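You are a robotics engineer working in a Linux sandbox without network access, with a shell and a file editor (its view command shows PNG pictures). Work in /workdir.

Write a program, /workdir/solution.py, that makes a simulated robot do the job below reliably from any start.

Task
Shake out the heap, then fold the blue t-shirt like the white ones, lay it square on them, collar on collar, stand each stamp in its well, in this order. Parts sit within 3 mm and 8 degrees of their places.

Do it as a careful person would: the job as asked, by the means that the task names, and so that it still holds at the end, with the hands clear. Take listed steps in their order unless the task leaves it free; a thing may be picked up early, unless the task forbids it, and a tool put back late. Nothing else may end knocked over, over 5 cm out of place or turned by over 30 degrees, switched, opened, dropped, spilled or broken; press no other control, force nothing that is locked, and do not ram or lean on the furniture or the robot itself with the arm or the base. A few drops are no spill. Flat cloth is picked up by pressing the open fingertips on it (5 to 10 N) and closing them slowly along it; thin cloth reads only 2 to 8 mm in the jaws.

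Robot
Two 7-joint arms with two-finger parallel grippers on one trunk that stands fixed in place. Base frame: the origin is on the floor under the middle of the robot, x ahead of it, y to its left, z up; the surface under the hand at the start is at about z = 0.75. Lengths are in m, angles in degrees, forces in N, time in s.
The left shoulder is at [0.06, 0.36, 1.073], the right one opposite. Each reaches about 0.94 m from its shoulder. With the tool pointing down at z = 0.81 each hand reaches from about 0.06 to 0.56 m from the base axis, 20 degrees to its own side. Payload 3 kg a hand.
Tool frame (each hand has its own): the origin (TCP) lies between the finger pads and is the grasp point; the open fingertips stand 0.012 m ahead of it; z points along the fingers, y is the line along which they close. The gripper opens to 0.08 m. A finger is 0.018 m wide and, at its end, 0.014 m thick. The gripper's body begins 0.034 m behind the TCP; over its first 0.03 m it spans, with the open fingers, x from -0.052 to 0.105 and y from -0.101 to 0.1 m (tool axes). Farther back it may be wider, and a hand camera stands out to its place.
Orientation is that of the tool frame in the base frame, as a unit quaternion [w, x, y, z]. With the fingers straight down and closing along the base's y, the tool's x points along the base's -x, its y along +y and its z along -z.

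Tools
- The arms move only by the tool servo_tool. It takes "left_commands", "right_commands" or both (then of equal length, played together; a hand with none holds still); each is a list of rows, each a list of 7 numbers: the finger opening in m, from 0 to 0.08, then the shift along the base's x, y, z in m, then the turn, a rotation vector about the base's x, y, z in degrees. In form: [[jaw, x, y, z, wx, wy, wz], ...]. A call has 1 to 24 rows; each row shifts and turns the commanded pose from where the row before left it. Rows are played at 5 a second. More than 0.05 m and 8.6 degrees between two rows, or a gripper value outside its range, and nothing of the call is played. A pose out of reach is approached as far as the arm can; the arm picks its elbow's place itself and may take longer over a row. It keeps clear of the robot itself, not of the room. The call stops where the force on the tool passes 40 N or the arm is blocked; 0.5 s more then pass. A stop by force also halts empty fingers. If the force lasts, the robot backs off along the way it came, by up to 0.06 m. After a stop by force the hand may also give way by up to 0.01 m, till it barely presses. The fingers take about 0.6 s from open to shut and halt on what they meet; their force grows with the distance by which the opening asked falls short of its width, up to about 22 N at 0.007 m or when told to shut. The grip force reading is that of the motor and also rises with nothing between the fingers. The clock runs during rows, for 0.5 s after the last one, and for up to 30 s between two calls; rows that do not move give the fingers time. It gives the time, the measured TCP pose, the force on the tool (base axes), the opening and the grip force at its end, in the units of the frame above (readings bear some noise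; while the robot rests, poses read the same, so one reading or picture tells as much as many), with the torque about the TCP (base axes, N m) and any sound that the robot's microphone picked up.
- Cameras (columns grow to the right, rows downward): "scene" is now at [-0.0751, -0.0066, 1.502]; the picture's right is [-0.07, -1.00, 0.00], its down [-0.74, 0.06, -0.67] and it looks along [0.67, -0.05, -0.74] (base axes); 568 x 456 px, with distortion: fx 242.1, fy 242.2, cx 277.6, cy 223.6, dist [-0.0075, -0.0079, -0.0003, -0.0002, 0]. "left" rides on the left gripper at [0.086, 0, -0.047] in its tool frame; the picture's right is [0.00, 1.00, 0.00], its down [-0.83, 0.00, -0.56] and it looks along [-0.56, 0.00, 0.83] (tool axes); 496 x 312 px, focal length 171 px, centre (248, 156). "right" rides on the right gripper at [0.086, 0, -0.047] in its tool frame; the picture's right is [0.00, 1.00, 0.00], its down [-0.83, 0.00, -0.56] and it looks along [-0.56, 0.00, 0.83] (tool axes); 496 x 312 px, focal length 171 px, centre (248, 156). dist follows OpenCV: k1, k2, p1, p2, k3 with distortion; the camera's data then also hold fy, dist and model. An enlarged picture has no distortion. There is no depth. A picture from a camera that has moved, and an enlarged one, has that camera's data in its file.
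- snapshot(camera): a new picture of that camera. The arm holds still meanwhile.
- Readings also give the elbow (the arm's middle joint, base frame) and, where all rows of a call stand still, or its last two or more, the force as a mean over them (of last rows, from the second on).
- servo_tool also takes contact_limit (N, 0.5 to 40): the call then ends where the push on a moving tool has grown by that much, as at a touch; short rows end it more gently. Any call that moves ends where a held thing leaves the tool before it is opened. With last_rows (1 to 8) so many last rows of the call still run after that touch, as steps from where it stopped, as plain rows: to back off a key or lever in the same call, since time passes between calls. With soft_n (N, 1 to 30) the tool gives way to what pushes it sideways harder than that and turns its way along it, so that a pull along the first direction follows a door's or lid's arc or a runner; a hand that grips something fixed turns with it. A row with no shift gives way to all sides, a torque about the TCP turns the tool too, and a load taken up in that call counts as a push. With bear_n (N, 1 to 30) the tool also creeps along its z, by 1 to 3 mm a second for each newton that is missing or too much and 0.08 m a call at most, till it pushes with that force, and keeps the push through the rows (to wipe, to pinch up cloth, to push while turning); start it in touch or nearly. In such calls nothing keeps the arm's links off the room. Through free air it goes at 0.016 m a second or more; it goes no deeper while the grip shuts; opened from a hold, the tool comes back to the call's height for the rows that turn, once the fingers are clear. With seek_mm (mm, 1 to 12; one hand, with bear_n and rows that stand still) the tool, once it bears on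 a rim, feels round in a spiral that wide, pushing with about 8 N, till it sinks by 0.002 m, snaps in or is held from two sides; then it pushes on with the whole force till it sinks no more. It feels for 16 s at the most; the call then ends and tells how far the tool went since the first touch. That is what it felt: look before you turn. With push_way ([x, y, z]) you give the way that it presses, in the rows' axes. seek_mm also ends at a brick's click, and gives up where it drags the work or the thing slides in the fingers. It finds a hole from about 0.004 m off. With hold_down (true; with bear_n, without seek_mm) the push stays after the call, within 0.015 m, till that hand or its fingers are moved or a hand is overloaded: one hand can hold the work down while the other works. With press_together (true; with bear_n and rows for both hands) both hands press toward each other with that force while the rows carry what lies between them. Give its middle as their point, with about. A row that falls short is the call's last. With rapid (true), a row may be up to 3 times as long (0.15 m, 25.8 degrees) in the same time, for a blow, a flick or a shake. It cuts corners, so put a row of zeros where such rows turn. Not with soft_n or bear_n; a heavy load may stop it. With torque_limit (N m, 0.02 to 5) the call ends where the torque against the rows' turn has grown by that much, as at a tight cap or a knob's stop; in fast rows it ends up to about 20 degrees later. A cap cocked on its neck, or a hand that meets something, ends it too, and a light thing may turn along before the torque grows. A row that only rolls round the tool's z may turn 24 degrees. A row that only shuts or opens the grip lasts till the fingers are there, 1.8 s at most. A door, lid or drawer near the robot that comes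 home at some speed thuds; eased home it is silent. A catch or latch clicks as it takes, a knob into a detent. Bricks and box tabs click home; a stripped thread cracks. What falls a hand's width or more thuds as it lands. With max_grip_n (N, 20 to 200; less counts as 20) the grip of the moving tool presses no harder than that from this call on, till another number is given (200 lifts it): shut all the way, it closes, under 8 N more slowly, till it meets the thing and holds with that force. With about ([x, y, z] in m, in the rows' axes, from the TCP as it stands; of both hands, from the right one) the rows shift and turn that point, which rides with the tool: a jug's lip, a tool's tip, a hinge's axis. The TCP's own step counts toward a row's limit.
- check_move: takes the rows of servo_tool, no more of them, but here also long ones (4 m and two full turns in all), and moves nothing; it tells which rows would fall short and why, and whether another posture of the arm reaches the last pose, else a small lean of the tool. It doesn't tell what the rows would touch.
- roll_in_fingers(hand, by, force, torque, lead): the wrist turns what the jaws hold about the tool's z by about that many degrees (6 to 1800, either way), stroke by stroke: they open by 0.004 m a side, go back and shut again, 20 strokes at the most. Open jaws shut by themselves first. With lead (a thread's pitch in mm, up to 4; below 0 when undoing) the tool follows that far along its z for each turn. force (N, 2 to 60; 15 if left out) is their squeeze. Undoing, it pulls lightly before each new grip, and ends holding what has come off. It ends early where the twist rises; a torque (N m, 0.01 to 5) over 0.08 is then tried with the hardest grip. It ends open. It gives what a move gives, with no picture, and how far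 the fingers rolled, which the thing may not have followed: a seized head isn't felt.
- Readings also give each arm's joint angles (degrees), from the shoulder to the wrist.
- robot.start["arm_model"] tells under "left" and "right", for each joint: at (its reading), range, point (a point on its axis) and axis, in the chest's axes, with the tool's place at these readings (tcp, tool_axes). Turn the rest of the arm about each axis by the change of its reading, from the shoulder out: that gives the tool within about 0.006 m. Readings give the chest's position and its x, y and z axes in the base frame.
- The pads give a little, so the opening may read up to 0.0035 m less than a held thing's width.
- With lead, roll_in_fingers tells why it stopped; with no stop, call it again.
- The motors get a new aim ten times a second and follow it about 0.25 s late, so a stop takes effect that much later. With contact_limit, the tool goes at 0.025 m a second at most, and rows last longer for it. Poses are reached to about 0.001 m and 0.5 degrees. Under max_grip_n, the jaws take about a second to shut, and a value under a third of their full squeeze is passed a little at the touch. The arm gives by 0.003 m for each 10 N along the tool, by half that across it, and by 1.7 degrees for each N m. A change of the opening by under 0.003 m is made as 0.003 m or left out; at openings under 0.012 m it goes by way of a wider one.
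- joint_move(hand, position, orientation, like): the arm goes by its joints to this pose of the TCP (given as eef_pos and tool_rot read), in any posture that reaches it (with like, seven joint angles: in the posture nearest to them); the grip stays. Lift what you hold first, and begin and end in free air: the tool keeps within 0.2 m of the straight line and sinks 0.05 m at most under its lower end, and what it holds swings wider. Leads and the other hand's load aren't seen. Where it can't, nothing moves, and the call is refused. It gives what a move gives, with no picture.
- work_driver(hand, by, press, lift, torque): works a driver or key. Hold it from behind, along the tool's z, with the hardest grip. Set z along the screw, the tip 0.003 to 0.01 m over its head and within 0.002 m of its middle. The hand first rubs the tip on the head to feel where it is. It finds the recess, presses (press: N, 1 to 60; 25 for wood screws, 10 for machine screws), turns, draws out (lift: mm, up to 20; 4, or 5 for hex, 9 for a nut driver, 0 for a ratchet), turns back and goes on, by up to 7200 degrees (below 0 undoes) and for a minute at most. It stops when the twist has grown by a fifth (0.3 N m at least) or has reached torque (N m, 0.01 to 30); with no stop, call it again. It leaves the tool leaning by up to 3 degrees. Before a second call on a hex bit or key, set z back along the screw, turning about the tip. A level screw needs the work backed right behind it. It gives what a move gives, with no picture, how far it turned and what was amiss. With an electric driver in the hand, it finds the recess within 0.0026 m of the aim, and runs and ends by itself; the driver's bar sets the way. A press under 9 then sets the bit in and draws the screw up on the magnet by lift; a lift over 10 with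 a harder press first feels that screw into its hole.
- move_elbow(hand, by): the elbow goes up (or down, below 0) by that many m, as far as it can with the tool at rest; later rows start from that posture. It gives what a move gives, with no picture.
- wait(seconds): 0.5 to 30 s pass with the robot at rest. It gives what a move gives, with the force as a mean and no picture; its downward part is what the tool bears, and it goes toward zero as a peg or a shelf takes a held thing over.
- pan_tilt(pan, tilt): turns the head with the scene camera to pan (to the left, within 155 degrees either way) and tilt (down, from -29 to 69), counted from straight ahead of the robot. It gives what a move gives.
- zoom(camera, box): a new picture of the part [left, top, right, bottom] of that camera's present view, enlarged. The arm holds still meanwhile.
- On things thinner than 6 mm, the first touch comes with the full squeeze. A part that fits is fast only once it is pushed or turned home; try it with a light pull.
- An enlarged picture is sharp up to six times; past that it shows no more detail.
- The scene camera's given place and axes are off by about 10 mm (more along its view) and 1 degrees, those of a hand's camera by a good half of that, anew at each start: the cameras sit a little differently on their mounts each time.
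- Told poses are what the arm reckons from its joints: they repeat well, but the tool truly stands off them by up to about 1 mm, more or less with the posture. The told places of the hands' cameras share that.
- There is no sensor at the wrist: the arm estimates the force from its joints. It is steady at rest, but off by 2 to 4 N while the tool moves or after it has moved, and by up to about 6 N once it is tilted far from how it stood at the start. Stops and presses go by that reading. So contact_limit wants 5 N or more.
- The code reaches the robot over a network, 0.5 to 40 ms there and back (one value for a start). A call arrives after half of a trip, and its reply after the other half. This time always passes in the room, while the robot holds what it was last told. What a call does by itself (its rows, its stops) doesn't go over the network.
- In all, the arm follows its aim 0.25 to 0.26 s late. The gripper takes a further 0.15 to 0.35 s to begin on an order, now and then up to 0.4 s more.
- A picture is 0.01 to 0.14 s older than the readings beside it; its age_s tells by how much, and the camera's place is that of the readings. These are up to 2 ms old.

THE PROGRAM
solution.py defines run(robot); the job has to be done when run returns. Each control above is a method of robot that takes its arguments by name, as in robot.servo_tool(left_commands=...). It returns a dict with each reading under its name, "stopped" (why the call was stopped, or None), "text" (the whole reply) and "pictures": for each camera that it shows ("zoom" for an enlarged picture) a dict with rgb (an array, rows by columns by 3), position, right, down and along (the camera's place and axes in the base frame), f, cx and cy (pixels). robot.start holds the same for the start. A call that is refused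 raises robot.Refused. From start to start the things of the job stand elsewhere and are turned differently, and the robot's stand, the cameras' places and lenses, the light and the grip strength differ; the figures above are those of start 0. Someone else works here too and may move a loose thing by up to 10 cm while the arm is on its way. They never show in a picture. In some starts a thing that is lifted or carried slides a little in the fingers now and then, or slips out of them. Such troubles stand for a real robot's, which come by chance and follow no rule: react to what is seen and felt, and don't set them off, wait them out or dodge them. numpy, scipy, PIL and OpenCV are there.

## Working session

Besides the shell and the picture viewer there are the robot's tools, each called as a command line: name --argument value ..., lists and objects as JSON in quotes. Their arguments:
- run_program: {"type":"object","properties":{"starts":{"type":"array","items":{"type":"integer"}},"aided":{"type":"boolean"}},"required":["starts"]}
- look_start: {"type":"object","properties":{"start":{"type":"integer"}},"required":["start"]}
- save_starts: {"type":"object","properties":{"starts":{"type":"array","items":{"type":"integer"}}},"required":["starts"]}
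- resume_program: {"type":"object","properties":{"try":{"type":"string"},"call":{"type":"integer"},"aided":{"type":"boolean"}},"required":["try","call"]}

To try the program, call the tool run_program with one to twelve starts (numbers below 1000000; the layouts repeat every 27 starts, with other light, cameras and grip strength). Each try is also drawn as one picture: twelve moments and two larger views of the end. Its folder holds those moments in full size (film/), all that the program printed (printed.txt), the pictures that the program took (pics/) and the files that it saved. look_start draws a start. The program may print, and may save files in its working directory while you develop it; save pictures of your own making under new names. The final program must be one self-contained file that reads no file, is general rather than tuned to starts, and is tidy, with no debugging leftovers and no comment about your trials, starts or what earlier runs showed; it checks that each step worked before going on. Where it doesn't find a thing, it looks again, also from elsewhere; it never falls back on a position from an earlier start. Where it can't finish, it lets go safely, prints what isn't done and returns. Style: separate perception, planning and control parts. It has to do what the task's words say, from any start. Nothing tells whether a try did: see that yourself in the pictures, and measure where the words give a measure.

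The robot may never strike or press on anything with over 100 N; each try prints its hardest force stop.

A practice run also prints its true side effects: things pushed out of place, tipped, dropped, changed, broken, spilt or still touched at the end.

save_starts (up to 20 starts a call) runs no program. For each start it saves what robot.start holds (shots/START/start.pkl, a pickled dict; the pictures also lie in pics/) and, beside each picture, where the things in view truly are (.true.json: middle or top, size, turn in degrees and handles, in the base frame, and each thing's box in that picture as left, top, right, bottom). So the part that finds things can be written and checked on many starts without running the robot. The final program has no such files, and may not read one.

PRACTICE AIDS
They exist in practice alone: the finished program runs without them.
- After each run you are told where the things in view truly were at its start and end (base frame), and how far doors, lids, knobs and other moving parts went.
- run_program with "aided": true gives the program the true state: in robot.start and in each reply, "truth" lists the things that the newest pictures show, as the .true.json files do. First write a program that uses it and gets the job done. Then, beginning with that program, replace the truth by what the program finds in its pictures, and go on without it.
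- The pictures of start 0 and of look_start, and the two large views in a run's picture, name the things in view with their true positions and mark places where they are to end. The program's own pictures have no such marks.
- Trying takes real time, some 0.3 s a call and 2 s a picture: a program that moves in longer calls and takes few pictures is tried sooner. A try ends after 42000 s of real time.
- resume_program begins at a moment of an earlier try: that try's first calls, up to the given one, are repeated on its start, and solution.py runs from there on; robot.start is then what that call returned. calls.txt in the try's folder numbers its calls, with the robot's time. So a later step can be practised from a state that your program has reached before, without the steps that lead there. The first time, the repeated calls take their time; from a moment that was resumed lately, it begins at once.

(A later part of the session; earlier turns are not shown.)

```bash
cd /workdir; cat src/c4_shirt.py src/d3_shirt_plan.py
```

```text
CLOTH = TABLE + 0.005
SHIRT_SIDE = np.array([[0.0, 0.16], [0.275, 0.152], [0.25, 0.2], [0.33, 0.236], [0.39, 0.16], [0.425, 0.06]])
SHIRT = np.vstack([SHIRT_SIDE, [[0.41, 0.0]], SHIRT_SIDE[::-1] * [1, -1]])
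CUFF_GRIP, HEM_GRIP, SHOULDER_GRIP = np.array([0.325, 0.214]), np.array([0.017, 0.143]), np.array([0.404, 0.12])
HOLDS = {("cuff", "cuff"): (CUFF_GRIP, CUFF_GRIP), ("cuff", "hem"): (CUFF_GRIP, HEM_GRIP), ("hem", "cuff"): (HEM_GRIP, CUFF_GRIP)}
STEP = 0.002


def shirt_outline(views, middle, z=CLOTH, reach=0.4):
    """Evenly spaced points round the largest patch near a place that is blue in all views, or None."""
    steps = np.arange(-reach, reach, STEP / 2)
    spots = at_height(middle, z) + np.stack(np.broadcast_arrays(steps[None], steps[:, None], 0), axis=-1)
    blue = np.ones(spots.shape[:2], bool)
    for view in views:
        pixels = view.pixels(spots)
        blue &= (sample(ndimage.binary_opening(blue_mask(view)).astype(np.float32), pixels) > 0.5) & view.clear(pixels)
    contours = cv2.findContours(blue.astype(np.uint8), cv2.RETR_EXTERNAL, cv2.CHAIN_APPROX_NONE)[0]
    contour = max(contours, key=cv2.contourArea, default=None)
    if contour is None or cv2.contourArea(contour) * (STEP / 2) ** 2 < 0.003:
        return None
    outline = ndimage.gaussian_filter1d(spots[contour[:, 0, 1], contour[:, 0, 0]], 1.5, axis=0, mode="wrap")
    run = np.cumsum(np.linalg.norm(outline - np.roll(outline, 1, axis=0), axis=1))
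    return np.transpose([np.interp(np.arange(0, run[-1], STEP), run, values) for values in outline.T])


def depth_inside(outline, points):
    """How far each point lies inside an outline, seen from above; negative outside."""
    contour = np.float32(outline[:, :2] * 1000)
    return np.array([cv2.pointPolygonTest(contour, (1000 * p[0], 1000 * p[1]), True) for p in points]) / 1000


def corner_at(outline, index):
    """The point at which a corner of the outline is pinched, and the heading from the corner into the cloth."""
    corner = outline[index]
    inward = unit(outline.take(index + np.r_[-14:-7, 8:15], axis=0, mode="wrap").mean(axis=0) - corner)
    if depth_inside(outline, [corner + 0.015 * inward])[0] < 0.002:
        inward = unit(outline.mean(axis=0) - corner)
    return corner + 0.022 * inward, heading(inward)


def cuff_likeness(outline):
    """For each outline point, how much it is like the corner between a cuff and a free edge of its sleeve (up to 1)."""
    points, likeness = outline[:, :2] @ [1, 1j], []
    for way, bend, length in product((1, -1), (1j, -1j), range(38, 51)):
        start, end, beyond = (np.roll(points, -way * steps) for steps in (-16, length, length + 5))
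        likeness.append(np.abs((points - start) / 16 + 2 * (end - points) / length / bend - (beyond - end) / 5))
    return np.max(likeness, axis=0) / (4 * STEP)


def find_tips(outline, middle):
    """Corners by which the shirt can be picked up; those that are like a cuff and lie far from the middle come first."""
    score = np.linalg.norm(outline - middle, axis=1) + 0.4 * np.maximum(cuff_likeness(outline), 0.8)
    peaks = np.nonzero(score == ndimage.maximum_filter1d(score, 25, mode="wrap"))[0]
    return [corner_at(outline, i) for i in sorted(peaks, key=lambda i: -score[i])]


def find_hold(view, left, right):
    """By which parts the left and the right hand hold the stretched shirt, or None if its shape is unknown."""
    width = np.linalg.norm(right - left)
    sideways, down = np.arange(-0.35, 0.35, 0.005)[:, None], np.arange(0, 0.48, 0.005)[:, None, None]
    pixels = view.pixels((left + right) / 2 + sideways * unit(right - left) - down * UP)
    seen = ndimage.binary_fill_holes(sample(blue_mask(view).astype(np.float32), pixels) > 0.5)
    scores = {None: 0.78}
    for parts, grips in HOLDS.items():
        first, second = grips[0] @ [1, 1j], grips[1] @ [1, -1j]
        flat = (SHIRT @ [1, 1j] - (first + second) / 2) * abs(second - first) / (second - first) / 0.005
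        shape = np.zeros(seen.shape, np.uint8)
        for way in (1, -1):
            cv2.fillPoly(shape, [np.int32(np.c_[flat.real + seen.shape[1] / 2, way * flat.imag + 3])], 1)
        moved = [np.roll(shape > 0, shift, (0, 1))[10:-8] for shift in product(range(-6, 7, 2), repeat=2)]
        overlap = max((model & seen[10:-8]).sum() / (model | seen[10:-8]).sum() for model in moved)
        scores[parts] = overlap - 3 * max(0, abs(width - abs(second - first)) - 0.045)
    LOG("    hold", round(width, 3), np.round(list(scores.values()), 2))  #D
    return max(scores, key=scores.get)


def crossings(local, axis, stations):
    """The least and the greatest value of an outline's other coordinate at stations along one axis."""
    distance = np.abs(local[:, axis, None] - stations)
    other = np.where(distance < distance.min(axis=0) + STEP, local[:, 1 - axis, None], np.nan)
    return np.nanmin(other, axis=0), np.nanmax(other, axis=0)


def fit_panel(outline, frame, length, edges):
    """The frame at the near end of cloth whose sides run straight for a length.

    edges tells for one side (1: left, -1: right) or both how far from the frame's axis it lies at a station."""
    for _ in range(3):
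        local = frame.local(outline)
        stations = np.linspace(0.04, length, 25)
        seen = dict(zip((-1, 1), crossings(local, 0, local[:, 0].min() + stations)))
        axis = np.mean([seen[side] - side * edge(stations) for side, edge in edges.items()], axis=0)
        slope, middle = theilslopes(axis, stations, method="joint")[:2]
        end = np.median(crossings(local, 1, np.linspace(seen[-1][0] + 0.02, seen[1][0] - 0.02, 15))[0])
        frame = Body(frame.world([end, middle, 0]), turn(heading([1, slope]) * UP) @ frame.R)
    return frame


def side_edge(outline, frame, side, stations):
    """How far the cloth reaches to one side of the frame's axis at stations along it."""
    return side * crossings(frame.local(outline), 0, stations)[side > 0]


def shoulder_lack(outline, frame, side):
    """How far the cloth stays short of the shirt's shoulder line on one side."""
    stations = np.linspace(0.05, 0.12, 8)
    return np.mean(np.interp(stations, SHIRT_SIDE[:3:-1, 1], SHIRT_SIDE[:3:-1, 0])
                   - crossings(frame.local(outline), 1, side * stations)[1])


def find_shoulder(view, outline, frame, side):
    """A point on a shoulder seam that lies folded back on the shirt, and the direction from it into the flap."""
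    stations = side * np.linspace(0.065, 0.15, 18)
    slope, ridge = theilslopes(crossings(frame.local(outline), 1, stations)[1], stations, method="joint")[:2]
    normal = unit([1, -slope, 0])
    mirror = np.eye(3) - 2 * np.outer(normal, normal)
    expected = frame.world([ridge, 0, 0] + mirror @ [SHOULDER_GRIP[0] - ridge - 0.005, side * SHOULDER_GRIP[1], 0.005])
    offsets, along, best = np.arange(-0.04, 0.04, 0.001), np.linspace(-0.035, 0.035, 30), []
    for angle in range(-15, 16, 5):
        inward = frame.R @ mirror @ turn((side * 19 + angle) * UP) @ [-1, 0, 0]
        spots = expected + offsets[:, None, None] * inward + along[:, None] * np.cross(UP, inward)
        light = np.log(sample(view.hsv[..., 2], view.pixels(spots)) + 0.02)
        shadow = np.median(ndimage.gaussian_filter1d(light, 2.5, axis=0, order=2), axis=1) / (1 + (offsets / 0.03) ** 2)
        best.append((shadow.max(), expected + offsets[shadow.argmax()] * inward, inward))
    return max(best, key=lambda found: found[0])[1:]


def shows_print(view, frame):
    """Whether the coloured marks of the shirt's front show on the shirt that lies open."""
    spots = frame.world([[x, y, 0] for x in np.arange(0.21, 0.35, 0.005) for y in np.arange(-0.07, 0.07, 0.005)])
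    coloured = ~hue_within(view, 175, 238) & (view.hsv[..., 1] > 0.22)
    return sample(coloured.astype(np.float32), view.pixels(spots)).mean() > 0.05
OPEN_EDGE = Polynomial([0.158, -0.02])
FOLDED_EDGE = Polynomial([0.086, 0.027])
TILTS = np.array(list(product((0, 8, 16, 22, 28, 34, 40, 46), (0, -15, 15))))
COST_LIMIT = 12.0


@dataclass
class Grip:
    """The path of the fingertips from a pinch on, the opening before it, and the hand's wished heading."""
    path: np.ndarray
    jaw: float
    az: float
    slack: float = 45.0
    period: float = 180.0


def grip_options(hand, grip, present, obstacles):
    """Ways in which a hand can follow a grip, best first: cost, poses and the balls that cover the arm at each."""
    az = np.round(wrist_middle(hand, grip.path[0]) / 15) * 15 + grip.az % 15 + np.arange(-180, 166, 15)
    lean, roll = TILTS.T[:, :, None]
    tips = 0.012 * np.cos(np.radians(lean)) + 0.008 * np.sin(np.radians(lean))
    poses = Pose(grip.path + tips[..., None] * UP, az[:, None, None], lean, roll, grip.jaw)
    balls = arm_balls(hand, poses)[0]
    cost = pose_cost(hand, poses, obstacles) + 500 * np.maximum(0, TABLE + 0.05 - balls[..., :5, 2].min(axis=-1))
    cost[:, (TILTS[:, 0] > 40) | (TILTS[:, 1] != 0), 0] = np.inf
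    options, points = [], np.arange(len(grip.path))
    for i, urge in product(range(len(az)), (0, 1.5)):
        best = np.argmin(cost[i] - urge * lean / 40, axis=0)
        total = (0.7 * cost[i, best, points].max() + 0.8 * cost[i, best[0], 0] + abs(az[i] - present.az) / 300
                 + (wrap(az[i] - grip.az, grip.period) / grip.slack) ** 2)
        path = [Pose(poses.p[tilt, j], az[i], *TILTS[tilt], grip.jaw) for j, tilt in enumerate(best)]
        raised = [arm_balls(hand, pose.but(z=TRAVEL_HEIGHT))[0] for pose in (path[0], path[-1])]
        options.append((total, path, [*balls[i, best, points], *raised]))
    return sorted(options, key=lambda option: option[0])[:24]


def plan_grips(grips, present, obstacles):
    """The cost and each hand's poses for doing the grips, one for a hand, at the same time."""
    options = [grip_options(hand, grip, present[hand], obstacles) for hand, grip in grips.items()]
    best = (np.inf, None)
    for choice in product(*options):
        cost = sum(option[0] for option in choice)
        if len(choice) == 2 and cost < best[0]:
            gap = min(ball_gap(first, second) for first, second in zip(choice[0][2], choice[1][2]))
            cost += 40 * max(0, 0.06 - gap) + 1000 * max(0, 0.038 - gap)
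        if cost < best[0]:
            best = (cost, {hand: option[1] for hand, option in zip(grips, choice)})
    return best


def share_out(grips, present, obstacles):
    """Plans in playing order: both grips at once if the arms can do that, else one after the other."""
    cost, plan = min((plan_grips(dict(zip(hands, grips)), present, obstacles) for hands in permutations(HANDS, len(grips))),
                     key=lambda planned: planned[0])
    LOG("    plan", round(cost, 1), {h[0]: (round(q[0].az), [int(p.lean) for p in q]) for h, q in plan.items()})  #D
    if len(grips) == 2 and cost > COST_LIMIT:
        return [plan for grip in grips for plan in share_out([grip], present, obstacles)]
    if cost > 2 * COST_LIMIT:
        raise Trouble("the shirt lies out of reach")
    return [plan]


def tip_grip(hand, point, inward):
    """Pinches a corner so that the cloth will lead toward the other hand when both point ahead."""
    return Grip(np.array([at_height(point, TABLE + 0.001), at_height(point, TABLE + 0.06)]), 0.035,
                inward + (70 if hand == "left" else -90), period=360)


def arc(start, end, height):
    angles = np.linspace(0, np.pi, 7)[:, None]
    return start + (end - start) * (1 - np.cos(angles)) / 2 + height * np.linalg.norm(end - start) / 2 * np.sin(angles) * UP


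def folding_place(edge, board_side, obstacles):
    """Where the open shirt is best laid: its hem on the table, its collar in reach, and clear of other things."""
    def cost(hem):
        overlap = np.maximum(0, depth_inside(hem + SHIRT, obstacles) + obstacles[:, 3] + 0.012)
        reach = [np.linalg.norm(hem + spot - SHOULDER[hand][:2]) for hand, spot in
                 (("left", (0.39, 0.12)), ("right", (0.39, 0.0)), ("left", (0.3, 0.02)))]
        return np.sum((overlap / 0.02) ** 2) + np.sum((np.maximum(0, np.array(reach) - 0.81) / 0.02) ** 2) + ((hem[0] - edge - 0.05) / 0.04) ** 2

    spots = [np.array([edge + x, board_side - y]) for x in np.arange(0.0, 0.13, 0.01) for y in np.arange(0.17, 0.27, 0.01)]
    return Body(at_height(min(spots, key=cost), CLOTH), np.eye(3))


def holding_pose(hand, point):
    """The pose in which a hand holds cloth up at a point."""
    line = np.asarray(point) - SHOULDER[hand]
    reach = np.linalg.norm(line[:2])
    lean = np.interp(reach, (0.55, 0.88), (0, 40)) + np.interp(point[2], (0.85, 1.35), (0, np.interp(reach, (0.35, 0.6), (10, 50))))
    return Pose(point - max(0, reach - 0.89) * unit(at_height(line, 0)), heading(line) + 5 * SIDE[hand], lean, jaw=0)


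def holding_leg(middle, width, step):
    return {**{hand: holding_pose(hand, np.add(middle, [0, SIDE[hand] * width / 2, 0])) for hand in HANDS}, "step": step}


def shoulder_grip(frame, side, seam, inward):
    """Turns a shoulder that lies folded back on the shirt over to its place."""
    goal = frame.world([SHOULDER_GRIP[0] - 0.012, side * SHOULDER_GRIP[1], 0.006])
    return Grip(arc(at_height(seam + 0.008 * inward, TABLE + 0.004), goal, 0.8), 0.03, heading(inward), 35)


def side_grips(outline, frame, side, edge, obstacles):
    """Folds over the sleeve and the hem's corner on one side, as far as they stick out."""
    local = frame.local(outline) * [1, side, 1]
    sleeve = np.argmax(np.where(local[:, 0] > 0.22, local[:, 1] + 0.15 * local[:, 0], -1))
    hem = np.argmax(np.where((local[:, 0] < 0.15) & (outline[:, 0] > edge + 0.002), local[:, 1] - 0.7 * local[:, 0], -1))
    grips = []
    for index, insets in ((sleeve, ((0.003, 0.022), (-0.005, 0.038), (-0.015, 0.054))), (hem, ((-0.018, 0.014),))):
        excess = local[index, 1] - FOLDED_EDGE(local[index, 0])
        starts = [frame.world((local[index] - [*inset, 0]) * [1, side, 1]) for inset in insets]
        start = max(starts, key=lambda spot: min(0.03, ball_gap(balls_at(spot[None] + 0.01 * UP, 0), obstacles)))
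        if excess > 0.05:
            way = 2 * (side * frame.local(start)[1] - FOLDED_EDGE(local[index, 0]) - 0.01)
        else:
            way = 2 * excess
        if excess > 0.014:
            goal = at_height(start - side * way * frame.R[:, 1], TABLE + 0.016)
            grips.append(Grip(arc(at_height(start, TABLE + 0.001), goal, 0.85), 0.035, heading(frame.R[:, 0]), 60))
    return grips


def hem_grip(outline, frame, edge):
    """Folds the lower part of the long strip up toward the collar."""
    crease = frame.local(outline)[:, 0].max() - PILE_LENGTH - 0.016
    start = max(0.018, edge + 0.016 - frame.p[0])
    path = arc(frame.world([start, 0, -0.001]), frame.world([2 * crease - start, 0, 0.03]), 0.75)
    return Grip(path, 0.055, heading(frame.R[:, 0]), 10)


def stacking_poses(packet, pile):
    """The right hand's poses that take the packet by its fold, hang it up, turn it round and drape it on the pile."""
    def poses(frame, az, spots):
        upright = [Pose(frame.world([x, 0, z]), heading(frame.R[:, 0]) + az, jaw=0) for x, z in spots]
        return [min((pose.but(roll=roll) for roll in range(-30, 31, 6)), key=lambda q: pose_cost("right", q)) for pose in upright]

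    return (poses(packet, -90, ((0.016, 0.014), (0.035, 0.09), (0.08, 0.19), (0.1, 0.29))),
            poses(pile, -270, ((0.16, 0.25), (0.15, 0.2), (0.08, 0.175), (0.0, 0.118), (-0.096, 0.026))))
```

```bash
cd /workdir; cut -c1-220 runs/013_start25/log.txt; ls runs/013_start25
```

```text
13/59 mount right 4 [-3.2  6.3 -2.5] [ 0.54  0.84 -0.32] [ 0.4978 -0.5894  0.7917] [ 0.2 -1.4 -8.1] 0.34
24/110 mount left 5 [-3.3  0.5  6.7] [-0.96 -0.83  0.48] [0.5467 0.0771 0.7779] [-0.7  0.2 -0.2] 0.45
28/125 edge 0.27200000000000013 board -0.02089534493122877
34/149   inspect red [ 0.4042 -0.0384  0.7507] 1 0.97 p17 true err [1.3 0.9 1.2] tilt 0
37/163   inspect green [0.4401 0.1705 0.7598] 1 0.93 p19 true err [1.3 1.  1.3] tilt 0
40/177   inspect orange [0.3342 0.0559 0.7596] 1 0.99 p21 true err [-2.6  3.1  1.1] tilt 0
44/194   inspect purple [0.4294 0.0675 0.7597] 1 0.97 p23 true err [1.5 0.8 1.2] tilt 0
48/211   inspect yellow [0.3432 0.205  0.7642] 97 0.93 p25 true err [ 1.7  0.6 -0.9] tilt 96
50/223   take red grasp [90. -1.  0.] put [94. -0.  0.] [0.542 0.224 0.792]
53/230     over 0.95 [1.9 1.5 0.4]
59/255     carried 0.859 0.0195 26.2
64/277   inspect red [0.5434 0.2239 0.7509] 1 0.95 p29 true err [1.6 1.2 0.4] tilt 0
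64/277 CLEARED
64/277 place [ 0.322 -0.251  0.755] edge 0.27200000000000013
64/277  holding [] l [0.461, 0.167, 0.896] w=0.08 F=[-1.6, 1.3, -0.5] q=[14, 3, 14, 144, -18, 40, -48] | r [0.42, -0.58, 1.08] w=0.08 F=[1.3, -1.1, -0.3] q=[8, -33, -35, 146, -29, 57, -129]
74/312    elbow right 0.042 l [0.45, 0.48, 1.08] w=0.08 F=[-0.5, 3.1, -0.7] q=[0, -27, -12, 144, -18, 61, -93] | r [0.42, -0.58, 1.08] w=0.08 F=[1.4, -0.9, -1.2] q=[-10, -30, -22, 148, -11, 51, -183]
74/313   tip left [ 0.444 -0.2    0.755] -92 cost 0.4 -22 0 corner 2 at 10
78/385     press {'l': ([0.4443, -0.2009, 0.7665], 7.2)}
84/547     carried {'l': 0.0058}
84/547  holding ['left'] l [0.444, -0.2, 0.822] w=0.0058 F=[-0.1, 0.1, -1.8] q=[43, 42, 15, 96, -14, 44, -138] | r [0.42, -0.581, 1.08] w=0.08 F=[0.4, -1.0, 0.1] q=[-10, -30, -22, 148, -11, 51, -183]
92/743   tip right [ 0.56  -0.296  0.755] 138 cost 0.5 18 0 corner 0 at 21
95/804     press {'r': ([0.5602, -0.2964, 0.767], 9.6)}
98/995     carried {'r': 0.0022}
98/995  holding ['left', 'right'] l [0.44, -0.001, 1.01] w=0.0038 F=[0.0, 0.4, -1.3] q=[26, -5, 18, 137, 1, 35, -175] | r [0.559, -0.296, 0.822] w=0.0022 F=[1.2, 0.6, 0.3] q=[8, 19, -1, 136, 1, 24, -191]
103/1400    !! ['left', 'right'] stopped in row 8 (right hand): the force on the tool changed by as much as was asked; the commanded pose now l [array([-0.   , -0.026,  0.   ]), array([-0.   ,  0.026,  0.   ])] left join
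106/1712     hold 0.494 [0.78 0.61 0.86 0.69]
113/2341   tip right [ 0.528 -0.375  0.755] 54 cost 0.0 -36 0 corner 3 at 18
117/2615     press {'r': ([0.529, -0.3755, 0.7641], 4.8)}
123/3072     carried {'r': 0.0026}
123/3072  holding ['left', 'right'] l [0.7, -0.003, 0.825] w=0.0038 F=[-0.1, 1.4, -0.6] q=[27, 44, 2, 98, -13, 15, -165] | r [0.528, -0.376, 0.822] w=0.0026 F=[0.0, 0.2, -1.0] q=[22, 17, -22, 143, 17, 22, -158]
128/3338    !! ['left', 'right'] stopped in row 6 (left hand): the force on the tool changed by as much as was asked; the commanded pose now li [array([ 0.001, -0.034, -0.   ]), array([ 0.001,  0.034, -0.   ])] left join
131/3440     hold 0.478 [0.78 0.89 0.77 0.72]
142/3612   open [ 0.385 -0.232  0.755] 5 width 0.307 [0.124 0.127]
142/3614     plan 2.5 {'l': (-49, [28, 28, 28, 28, 28, 28, 28]), 'r': (-133, [0, 0, 0, 0, 0, 0, 0])}
147/3655     press {'l': ([0.5788, -0.1208, 0.7694], 0.2), 'r': ([0.5945, -0.312, 0.7669], 0.8)}
148/3677     press {'l': ([0.5788, -0.1209, 0.769], 2.6), 'r': ([0.5949, -0.3122, 0.766], 4.6)}
148/3701     press {'l': ([0.5786, -0.1209, 0.7689], 5.2)}
152/3792     carried {'l': 0.0026, 'r': 0.0019}
161/3874   open [ 0.428 -0.232  0.755] 5 width 0.305 [0.059 0.046]
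161/3875     plan 2.5 {'l': (-8, [28, 28, 28, 28, 34, 40, 34]), 'r': (-14, [0, 0, 0, 0, 0, 0, 0])}
166/3914     press {'l': ([0.7381, -0.1138, 0.7705], 2.9), 'r': ([0.7842, -0.3148, 0.767], 1.6)}
166/3931     press {'l': ([0.7381, -0.1141, 0.7701], 4.8), 'r': ([0.7842, -0.3146, 0.7661], 4.4)}
174/4124     carried {'l': 0.0045, 'r': 0.0042}
181/4181    elbow left 0.08 l [0.45, 0.478, 1.08] w=0.08 F=[-0.7, -1.5, 0.1] q=[-159, 37, 144, 149, -25, 55, -173] | r [0.828, -0.321, 0.86] w=0.0355 F=[2.1, 1.3, -0.5] q=[10, 56, -12, 64, 11, 61, -168]
184/4194   open [ 0.487 -0.195  0.755] 0 width 0.309 [0.033 0.045]
184/4195     plan 20.6 {'l': (-27, [40, 46, 46, 46, 46, 46, 46]), 'r': (-12, [0, 0, 8, 8, 8, 16, 16])}
184/4195     plan 1.2 {'r': (33, [28, 28, 28, 34, 34, 40, 40])}
184/4196     plan 0.1 {'r': (3, [0, 0, 8, 8, 8, 16, 16])}
189/4217     press {'r': ([0.8641, -0.0904, 0.7694], 0.2)}
189/4229     press {'r': ([0.8642, -0.0901, 0.7672], -0.5)}
190/4240     press {'r': ([0.8644, -0.0904, 0.7641], 0.5)}
191/4252     press {'r': ([0.8645, -0.0904, 0.7639], 3.4)}
194/4290     carried {'r': 0.0}
199/4329     press {'r': ([0.8294, -0.3033, 0.7676], 2.0)}
199/4343     press {'r': ([0.8295, -0.3032, 0.7661], 2.7)}
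200/4360     press {'r': ([0.8297, -0.3032, 0.7656], 4.6)}
203/4440     carried {'r': 0.0038}
208/4480   open [ 0.527 -0.228  0.755] 4 width 0.31 [0.036 0.036]
208/4481     plan 30.6 {'l': (-21, [40, 46, 46, 46, 46, 46, 46]), 'r': (-16, [16, 22, 22, 28, 28, 34, 40])}
208/4481     plan 5.2 {'r': (24, [40, 46, 46, 46, 46, 46, 46])}
208/4481     plan 0.7 {'r': (-1, [16, 16, 22, 22, 28, 34, 34])}
212/4509     press {'r': ([0.892, -0.0988, 0.7695], 0.1)}
213/4522     press {'r': ([0.8919, -0.0987, 0.767], 0.1)}
214/4534     press {'r': ([0.8918, -0.0991, 0.7653], 2.1)}
215/4549     press {'r': ([0.8921, -0.0991, 0.7651], 4.4)}
217/4589     carried {'r': 0.0}
222/4630     press {'r': ([0.8842, -0.3135, 0.7691], 0.6)}
222/4643     press {'r': ([0.8839, -0.3136, 0.767], 2.1)}
223/4658     press {'r': ([0.8842, -0.3136, 0.7665], 3.9)}
224/4674     press {'r': ([0.8843, -0.3136, 0.7665], 6.2)}
227/4743     carried {'r': 0.0048}
229/4769 Traceback (most recent call last):
  File "solution.py", line 1781, in run
    LIMIT[0]=6000; frame,up=U.lay_open(np.zeros(3)); LOG('OPEN',up); LIMIT[0]=9000
                            ~~~~~~~~~~^^^^^^^^^^^^^
  File "solution.py", line 1682, in lay_open
    return self.open_out()
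           ~~~~~~~~~~~~~^^
  File "solution.py", line 1676, in open_out
    raise Trouble("the shirt did not come to lie open")
<run_path>.Trouble: the shirt did not come to lie open

237/4798   holder [0.5459 0.0762 0.7777] [ 0.6  0.9 -0. ] 0.99
239/4807   inspect red [0.5421 0.2239 0.7503] 1 0.94 p50 true err [ 0.5  0.6 -0.2] tilt 0
239/4810   take red grasp [-0. -1.  1.] put [-7. -1.  1.] [0.572 0.132 0.819]
242/4819     over 0.99 [ 1.3 -1.6  0.6]
246/4836     carried 0.833 0.0195 25.1
246/4836     in hand 0.84 [ 1.42  1.85 -0.76] [-1.  -0.  -8.6]
246/4837     holder 0.91 [ 1.13 -1.41  0.46] [-0.2 -0.  -0.3]
248/4846     in hand 0.85 [0.43 0.08 0.05] [-0.  -0.  -1.5]
248/4847     holder 0.86 [ 1.71 -1.36  0.41] [-0.4  0.1 -0.3]
252/4868     depth 8.2 [ 1.1  1.7 -0.4]
256/4886   holder [0.5459 0.0762 0.7774] [ 0.6  0.8 -0.1] 0.99
256/4886     seated? red 0.89 [ -0.2   0.7 -10.4] 0
259/4896   inspect green [0.4386 0.1708 0.7594] 1 0.9 p59 true err [0.1 0.6 0.9] tilt 0
259/4898   take green grasp [-0. -1.  0.] put [19. -1.  1.] [0.572 0.076 0.818]
261/4904     over 0.97 [ 1.9 -1.4  0.6]
266/4924     carried 0.832 0.0192 26.4
266/4925     in hand 0.83 [ 3.64  3.68 -0.68] [-2.9  0.5  0.5]
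266/4926     holder 0.89 [2.68 0.42 1.1 ] [-0.6  0.4 -0.1]
268/4936     in hand 0.81 [-0.59  0.19  0.16] [ 0.  -0.1  0. ]
268/4937     holder 0.83 [2.7  0.19 0.85] [-0.6  0.4 -0.2]
271/4952     depth 8.9 [-1.1  1.2 -0.1]
275/4970   holder [0.546  0.0768 0.7771] [ 0.3  1.1 -0.1] 0.84
275/4970     seated? green 0.83 [  0.5  -0.4 -10.6] 0
275/4970     seated? red 0.84 [ 0.2  0.6 -9.8] 1
278/4982   inspect orange [0.3332 0.0546 0.7599] 1 0.97 p68 true err [-3.3  1.7  1.4] tilt 0
278/4984   take orange grasp [60. -1.  1.] put [91.  0.  1.] [0.567 0.021 0.817]
280/4989     over 0.92 [ 2.7  1.5 -0.1]
286/5015     carried 0.851 0.0195 26.3
286/5016     in hand 0.21 [-4.94 -2.74  0.75] [ 5.7 -4.7  4. ]
286/5016     in hand 0.71 [4.07 4.24 2.49] [-2.5  2.4  0.7]
286/5017     holder 0.98 [2.7  2.1  0.48] [-1.1 -1.1 -0.2]
287/5023     in hand 0.79 [ 4.44 -1.09 -2.6 ] [2.3 5.3 4.3]
287/5023     holder 1.0 [2.97 2.33 0.35] [-1.1 -1.  -0.2]
290/5041    !! [] stopped in row 6 (left hand): the force on the tool changed by as much as was asked; the commanded pose now li [array([0.   , 0.001, 0.007])] left joints allow a turn about the tool's z of: [190.0, -210
290/5041     depth 2.5 [-0.5 -0.5 -2.1]
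292/5048     in hand 0.82 [-0.1  -0.67 -0.95] [ 2.  -1.3  0.6]
292/5049     holder 0.99 [ 2.83  2.23 -0.09] [-1.1 -1.2 -0.3]
294/5062    !! [] stopped in row 5 (left hand): the force on the tool changed by as much as was asked; the commanded pose now li [array([-0.   , -0.   ,  0.008])] left joints allow a turn about the tool's z of: [200.0, -
294/5062     depth 0.7 [ 0.  -1.6  0.1]
295/5069     in hand 0.81 [ 0.12  0.04 -0.09] [ 0.2  0.1 -0.2]
295/5070     holder 0.99 [3.26 2.25 0.05] [-1.1 -1.1 -0.3]
298/5083    !! [] stopped in row 7 (left hand): the force on the tool changed by as much as was asked; the commanded pose now li [array([ 0.001, -0.   ,  0.   ])] left joints allow a turn about the tool's z of: [200.0, -
298/5083     depth 8.5 [ 0.5  1.8 -0.6]
302/5100   holder [0.5467 0.0771 0.7775] [-0.9  0.6 -0.2] 0.83
302/5100     seated? green 0.88 [  0.6  -0.8 -11. ] 0
302/5100     seated? orange 0.78 [  0.9  -0.9 -10.9] 0
302/5100     seated? red 0.89 [  0.3   0.5 -11. ] 1
305/5110   inspect purple [0.4291 0.0673 0.76  ] 1 0.94 p81 true err [1.2 0.6 1.5] tilt 0
305/5113   take purple grasp [90. -1.  0.] put [92. -1.  1.] [0.521 0.107 0.818]
307/5118     over 1.0 [ 1.7  1.  -0.1]
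311/5135     carried 0.832 0.0195 25.5
311/5136     in hand 0.81 [ 2.03  2.76 -0.08] [ 0.4  0.2 -0. ]
311/5137     holder 0.82 [2.07 1.8  0.95] [ 0.1 -0.  -0. ]
313/5147     in hand 0.81 [-0.05 -0.11  0.23] [ 0.1 -0.3 -0.1]
313/5148     holder 0.74 [2.33 2.24 1.61] [-0.1  0.8 -0.3]
316/5164     depth 10.2 [0.  0.5 0.3]
321/5184   holder [0.547  0.0771 0.7777] [-1.   0.9 -0.2] 0.8
321/5184     seated? green 0.89 [  0.3  -0.8 -10.7] 0
321/5184     seated? orange 0.79 [  0.8  -0.9 -10.6] 0
321/5184     seated? purple 0.8 [  0.2  -0.  -10.1] 1
321/5184     seated? red 0.88 [  0.    0.6 -10.7] 1
324/5196   inspect yellow [0.3434 0.2058 0.7645] 97 0.88 p90 true err [ 1.8  1.4 -0.6] tilt 96
326/5206   take yellow grasp [243.  45.   0.] put [235. -36.   0.] [0.469 0.22  0.795]
330/5218     over 1.0 [-2.2  0.4  3.3]
331/5224    !! [] stopped in row 5 (left hand): the force on the tool passed its limit at 40 N (the readings are from after the  [array([ 0.   , -0.   ,  0.001])] left joints allow a turn about the tool's z of: [310.0, -
331/5224 TROUBLE a hand could not follow its path
336/5246   inspect yellow [0.3422 0.2066 0.7653] 96 0.87 p94 true err [0.7 2.2 0.5] tilt 96
340/5258   take yellow grasp [243.  45.   0.] put [237. -36.   0.] [0.47  0.22  0.795]
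343/5269     over 1.0 [-0.9 -0.5  1.9]
350/5295     carried 0.819 0.0195 26.1
351/5302    !! [] stopped in row 3 (left hand): the force on the tool changed by as much as was asked; the commanded pose now li [array([0.   , 0.001, 0.001])] left joints allow a turn about the tool's z of: [350.0, -70.
355/5314    elbow left 0.046 l [0.47, 0.221, 0.86] w=0.0358 F=[0.1, 1.2, 0.4] q=[105, 26, -74, 151, -27, 24, 114] | r [0.418, -0.58, 1.081] w=0.0797 F=[1.8, -0.3, 0.1] q=[-38, -28, 5, 148, 6, 50, -196]
358/5326   inspect yellow [0.4674 0.2174 0.7513] 0 0.85 p98 true err [-0.5  1.4  0.8] tilt 0
358/5329   take yellow grasp [240.   0.  -0.] put [178.   1.   1.] [0.522 0.049 0.82 ]
360/5333     over 0.96 [-1.5  0.6 -0.6]
365/5354     carried 0.874 0.0192 25.7
365/5355     in hand 0.86 [0.81 2.14 0.83] [ 1.2 -0.3  2.3]
365/5356     holder 0.99 [-1.61  2.93 -0.02] [ 0.5 -1.5  0. ]
367/5365     in hand 0.84 [ 0.2   0.02 -0.06] [-0.2 -0.1 -0.2]
367/5366     holder 0.96 [-1.99  2.98  0.1 ] [ 0.5 -1.6 -0. ]
371/5382     depth 8.4 [ 0.1 -1.1 -2. ]
374/5391    elbow left 0.067 l [0.518, 0.047, 0.861] w=0.0362 F=[-0.9, -0.5, -1.4] q=[161, -33, -127, 124, -42, 42, 62] | r [0.418, -0.581, 1.081] w=0.0797 F=[1.2, 0.8, 1.0] q=[-38, -28, 5, 148, 6, 50, -196]
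377/5401   holder [0.546  0.0789 0.7779] [-1.1 -0.8 -0.3] 0.88
377/5401     seated? green 0.9 [  0.2  -0.3 -10.1] 1
377/5401     seated? orange 0.79 [  0.9  -0.5 -10.9] 1
377/5401     seated? purple 0.84 [ -0.2  -0.  -10.2] 1
377/5401     seated? red 0.88 [ -0.1   0.7 -10.4] 1
377/5401     seated? yellow 0.8 [-0.8 -0.2 -9.8] 1
381/5412    elbow left 0.092 l [0.452, 0.477, 1.08] w=0.08 F=[1.3, -1.2, -0.4] q=[16, -21, -29, 135, -12, 74, -6] | r [0.418, -0.581, 1.081] w=0.0797 F=[1.1, -1.0, 0.3] q=[-37, -28, 5, 148, 6, 50, -196]
381/5412 END {'orange', 'yellow', 'green', 'red', 'purple'}
calls.txt
film
film.png
log.txt
p001_search.pkl
p001_search.png
p002_measure_mount.pkl
p002_measure_mount.png
p003_measure_mount.pkl
p003_measure_mount.png
p004_measure_mount.pkl
p004_measure_mount.png
p005_measure_mount.pkl
p005_measure_mount.png
p006_measure_mount.pkl
p006_measure_mount.png
p007_search.pkl
p007_search.png
p008_measure_mount.pkl
p008_measure_mount.png
p009_measure_mount.pkl
p009_measure_mount.png
p010_measure_mount.pkl
p010_measure_mount.png
p011_measure_mount.pkl
p011_measure_mount.png
p012_measure_mount.pkl
p012_measure_mount.png
p013_survey.pkl
p013_survey.png
p014_clear_the_way.pkl
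p014_clear_the_way.png
p015_clear_the_way.pkl
p015_clear_the_way.png
p016_inspect_stamp.pkl
p016_inspect_stamp.png
p017_inspect_stamp.pkl
p017_inspect_stamp.png
p018_inspect_stamp.pkl
p018_inspect_stamp.png
p019_inspect_stamp.pkl
p019_inspect_stamp.png
p020_inspect_stamp.pkl
p020_inspect_stamp.png
p021_inspect_stamp.pkl
p021_inspect_stamp.png
p022_inspect_stamp.pkl
p022_inspect_stamp.png
p023_inspect_stamp.pkl
p023_inspect_stamp.png
p024_inspect_stamp.pkl
p024_inspect_stamp.png
p025_inspect_stamp.pkl
p025_inspect_stamp.png
p026_stand_aside.pkl
p026_stand_aside.png
p027_take.pkl
p027_take.png
p028_inspect_stamp.pkl
p028_inspect_stamp.png
p029_inspect_stamp.pkl
p029_inspect_stamp.png
p030_pick_up.pkl
p030_pick_up.png
p031_pick_up.pkl
p031_pick_up.png
p032_pick_up.pkl
p032_pick_up.png
p033_take_lowest.pkl
p033_take_lowest.png
p034_stretch.pkl
p034_stretch.png
p035_take_free_sleeve.pkl
p035_take_free_sleeve.png
p036_stretch.pkl
p036_stretch.png
p037_open_out.pkl
p037_open_out.png
p038_open_out.pkl
p038_open_out.png
p039_open_out.pkl
p039_open_out.png
p040_open_out.pkl
p040_open_out.png
p041_open_out.pkl
p041_open_out.png
p042_open_out.pkl
p042_open_out.png
p043_open_out.pkl
p043_open_out.png
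p044_open_out.pkl
p044_open_out.png
p045_open_out.pkl
p045_open_out.png
p046_open_out.pkl
p046_open_out.png
p047_check_holder.pkl
p047_check_holder.png
p048_check_holder.pkl
p048_check_holder.png
p049_inspect_stamp.pkl
p049_inspect_stamp.png
p050_inspect_stamp.pkl
p050_inspect_stamp.png
p051_take.pkl
p051_take.png
p052_in_hand.pkl
p052_in_hand.png
p053_insert.pkl
p053_insert.png
p054_in_hand.pkl
p054_in_hand.png
p055_insert.pkl
p055_insert.png
p056_check_holder.pkl
p056_check_holder.png
p057_check_holder.pkl
p057_check_holder.png
p058_inspect_stamp.pkl
p058_inspect_stamp.png
p059_inspect_stamp.pkl
p059_inspect_stamp.png
p060_take.pkl
p060_take.png
p061_in_hand.pkl
p061_in_hand.png
p062_insert.pkl
p062_insert.png
p063_in_hand.pkl
p063_in_hand.png
p064_insert.pkl
p064_insert.png
p065_check_holder.pkl
p065_check_holder.png
p066_check_holder.pkl
p066_check_holder.png
p067_inspect_stamp.pkl
p067_inspect_stamp.png
p068_inspect_stamp.pkl
p068_inspect_stamp.png
p069_take.pkl
p069_take.png
p070_in_hand.pkl
p070_in_hand.png
p071_insert.pkl
p071_insert.png
p072_in_hand.pkl
p072_in_hand.png
p073_insert.pkl
p073_insert.png
p074_in_hand.pkl
p074_in_hand.png
p075_insert.pkl
p075_insert.png
p076_in_hand.pkl
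p076_in_hand.png
p077_insert.pkl
p077_insert.png
p078_check_holder.pkl
p078_check_holder.png
p079_check_holder.pkl
p079_check_holder.png
p080_inspect_stamp.pkl
p080_inspect_stamp.png
p081_inspect_stamp.pkl
p081_inspect_stamp.png
p082_take.pkl
p082_take.png
p083_in_hand.pkl
p083_in_hand.png
p084_insert.pkl
p084_insert.png
p085_in_hand.pkl
p085_in_hand.png
p086_insert.pkl
p086_insert.png
p087_check_holder.pkl
p087_check_holder.png
p088_check_holder.pkl
p088_check_holder.png
p089_inspect_stamp.pkl
p089_inspect_stamp.png
p090_inspect_stamp.pkl
p090_inspect_stamp.png
p091_stand_aside.pkl
p091_stand_aside.png
p092_take.pkl
p092_take.png
p093_inspect_stamp.pkl
p093_inspect_stamp.png
p094_inspect_stamp.pkl
p094_inspect_stamp.png
p095_stand_aside.pkl
p095_stand_aside.png
p096_take.pkl
p096_take.png
p097_inspect_stamp.pkl
p097_inspect_stamp.png
p098_inspect_stamp.pkl
p098_inspect_stamp.png
p099_take.pkl
p099_take.png
p100_in_hand.pkl
p100_in_hand.png
p101_insert.pkl
p101_insert.png
p102_in_hand.pkl
p102_in_hand.png
p103_insert.pkl
p103_insert.png
p104_check_holder.pkl
p104_check_holder.png
p105_check_holder.pkl
p105_check_holder.png
pics
printed.txt
solution.py
```

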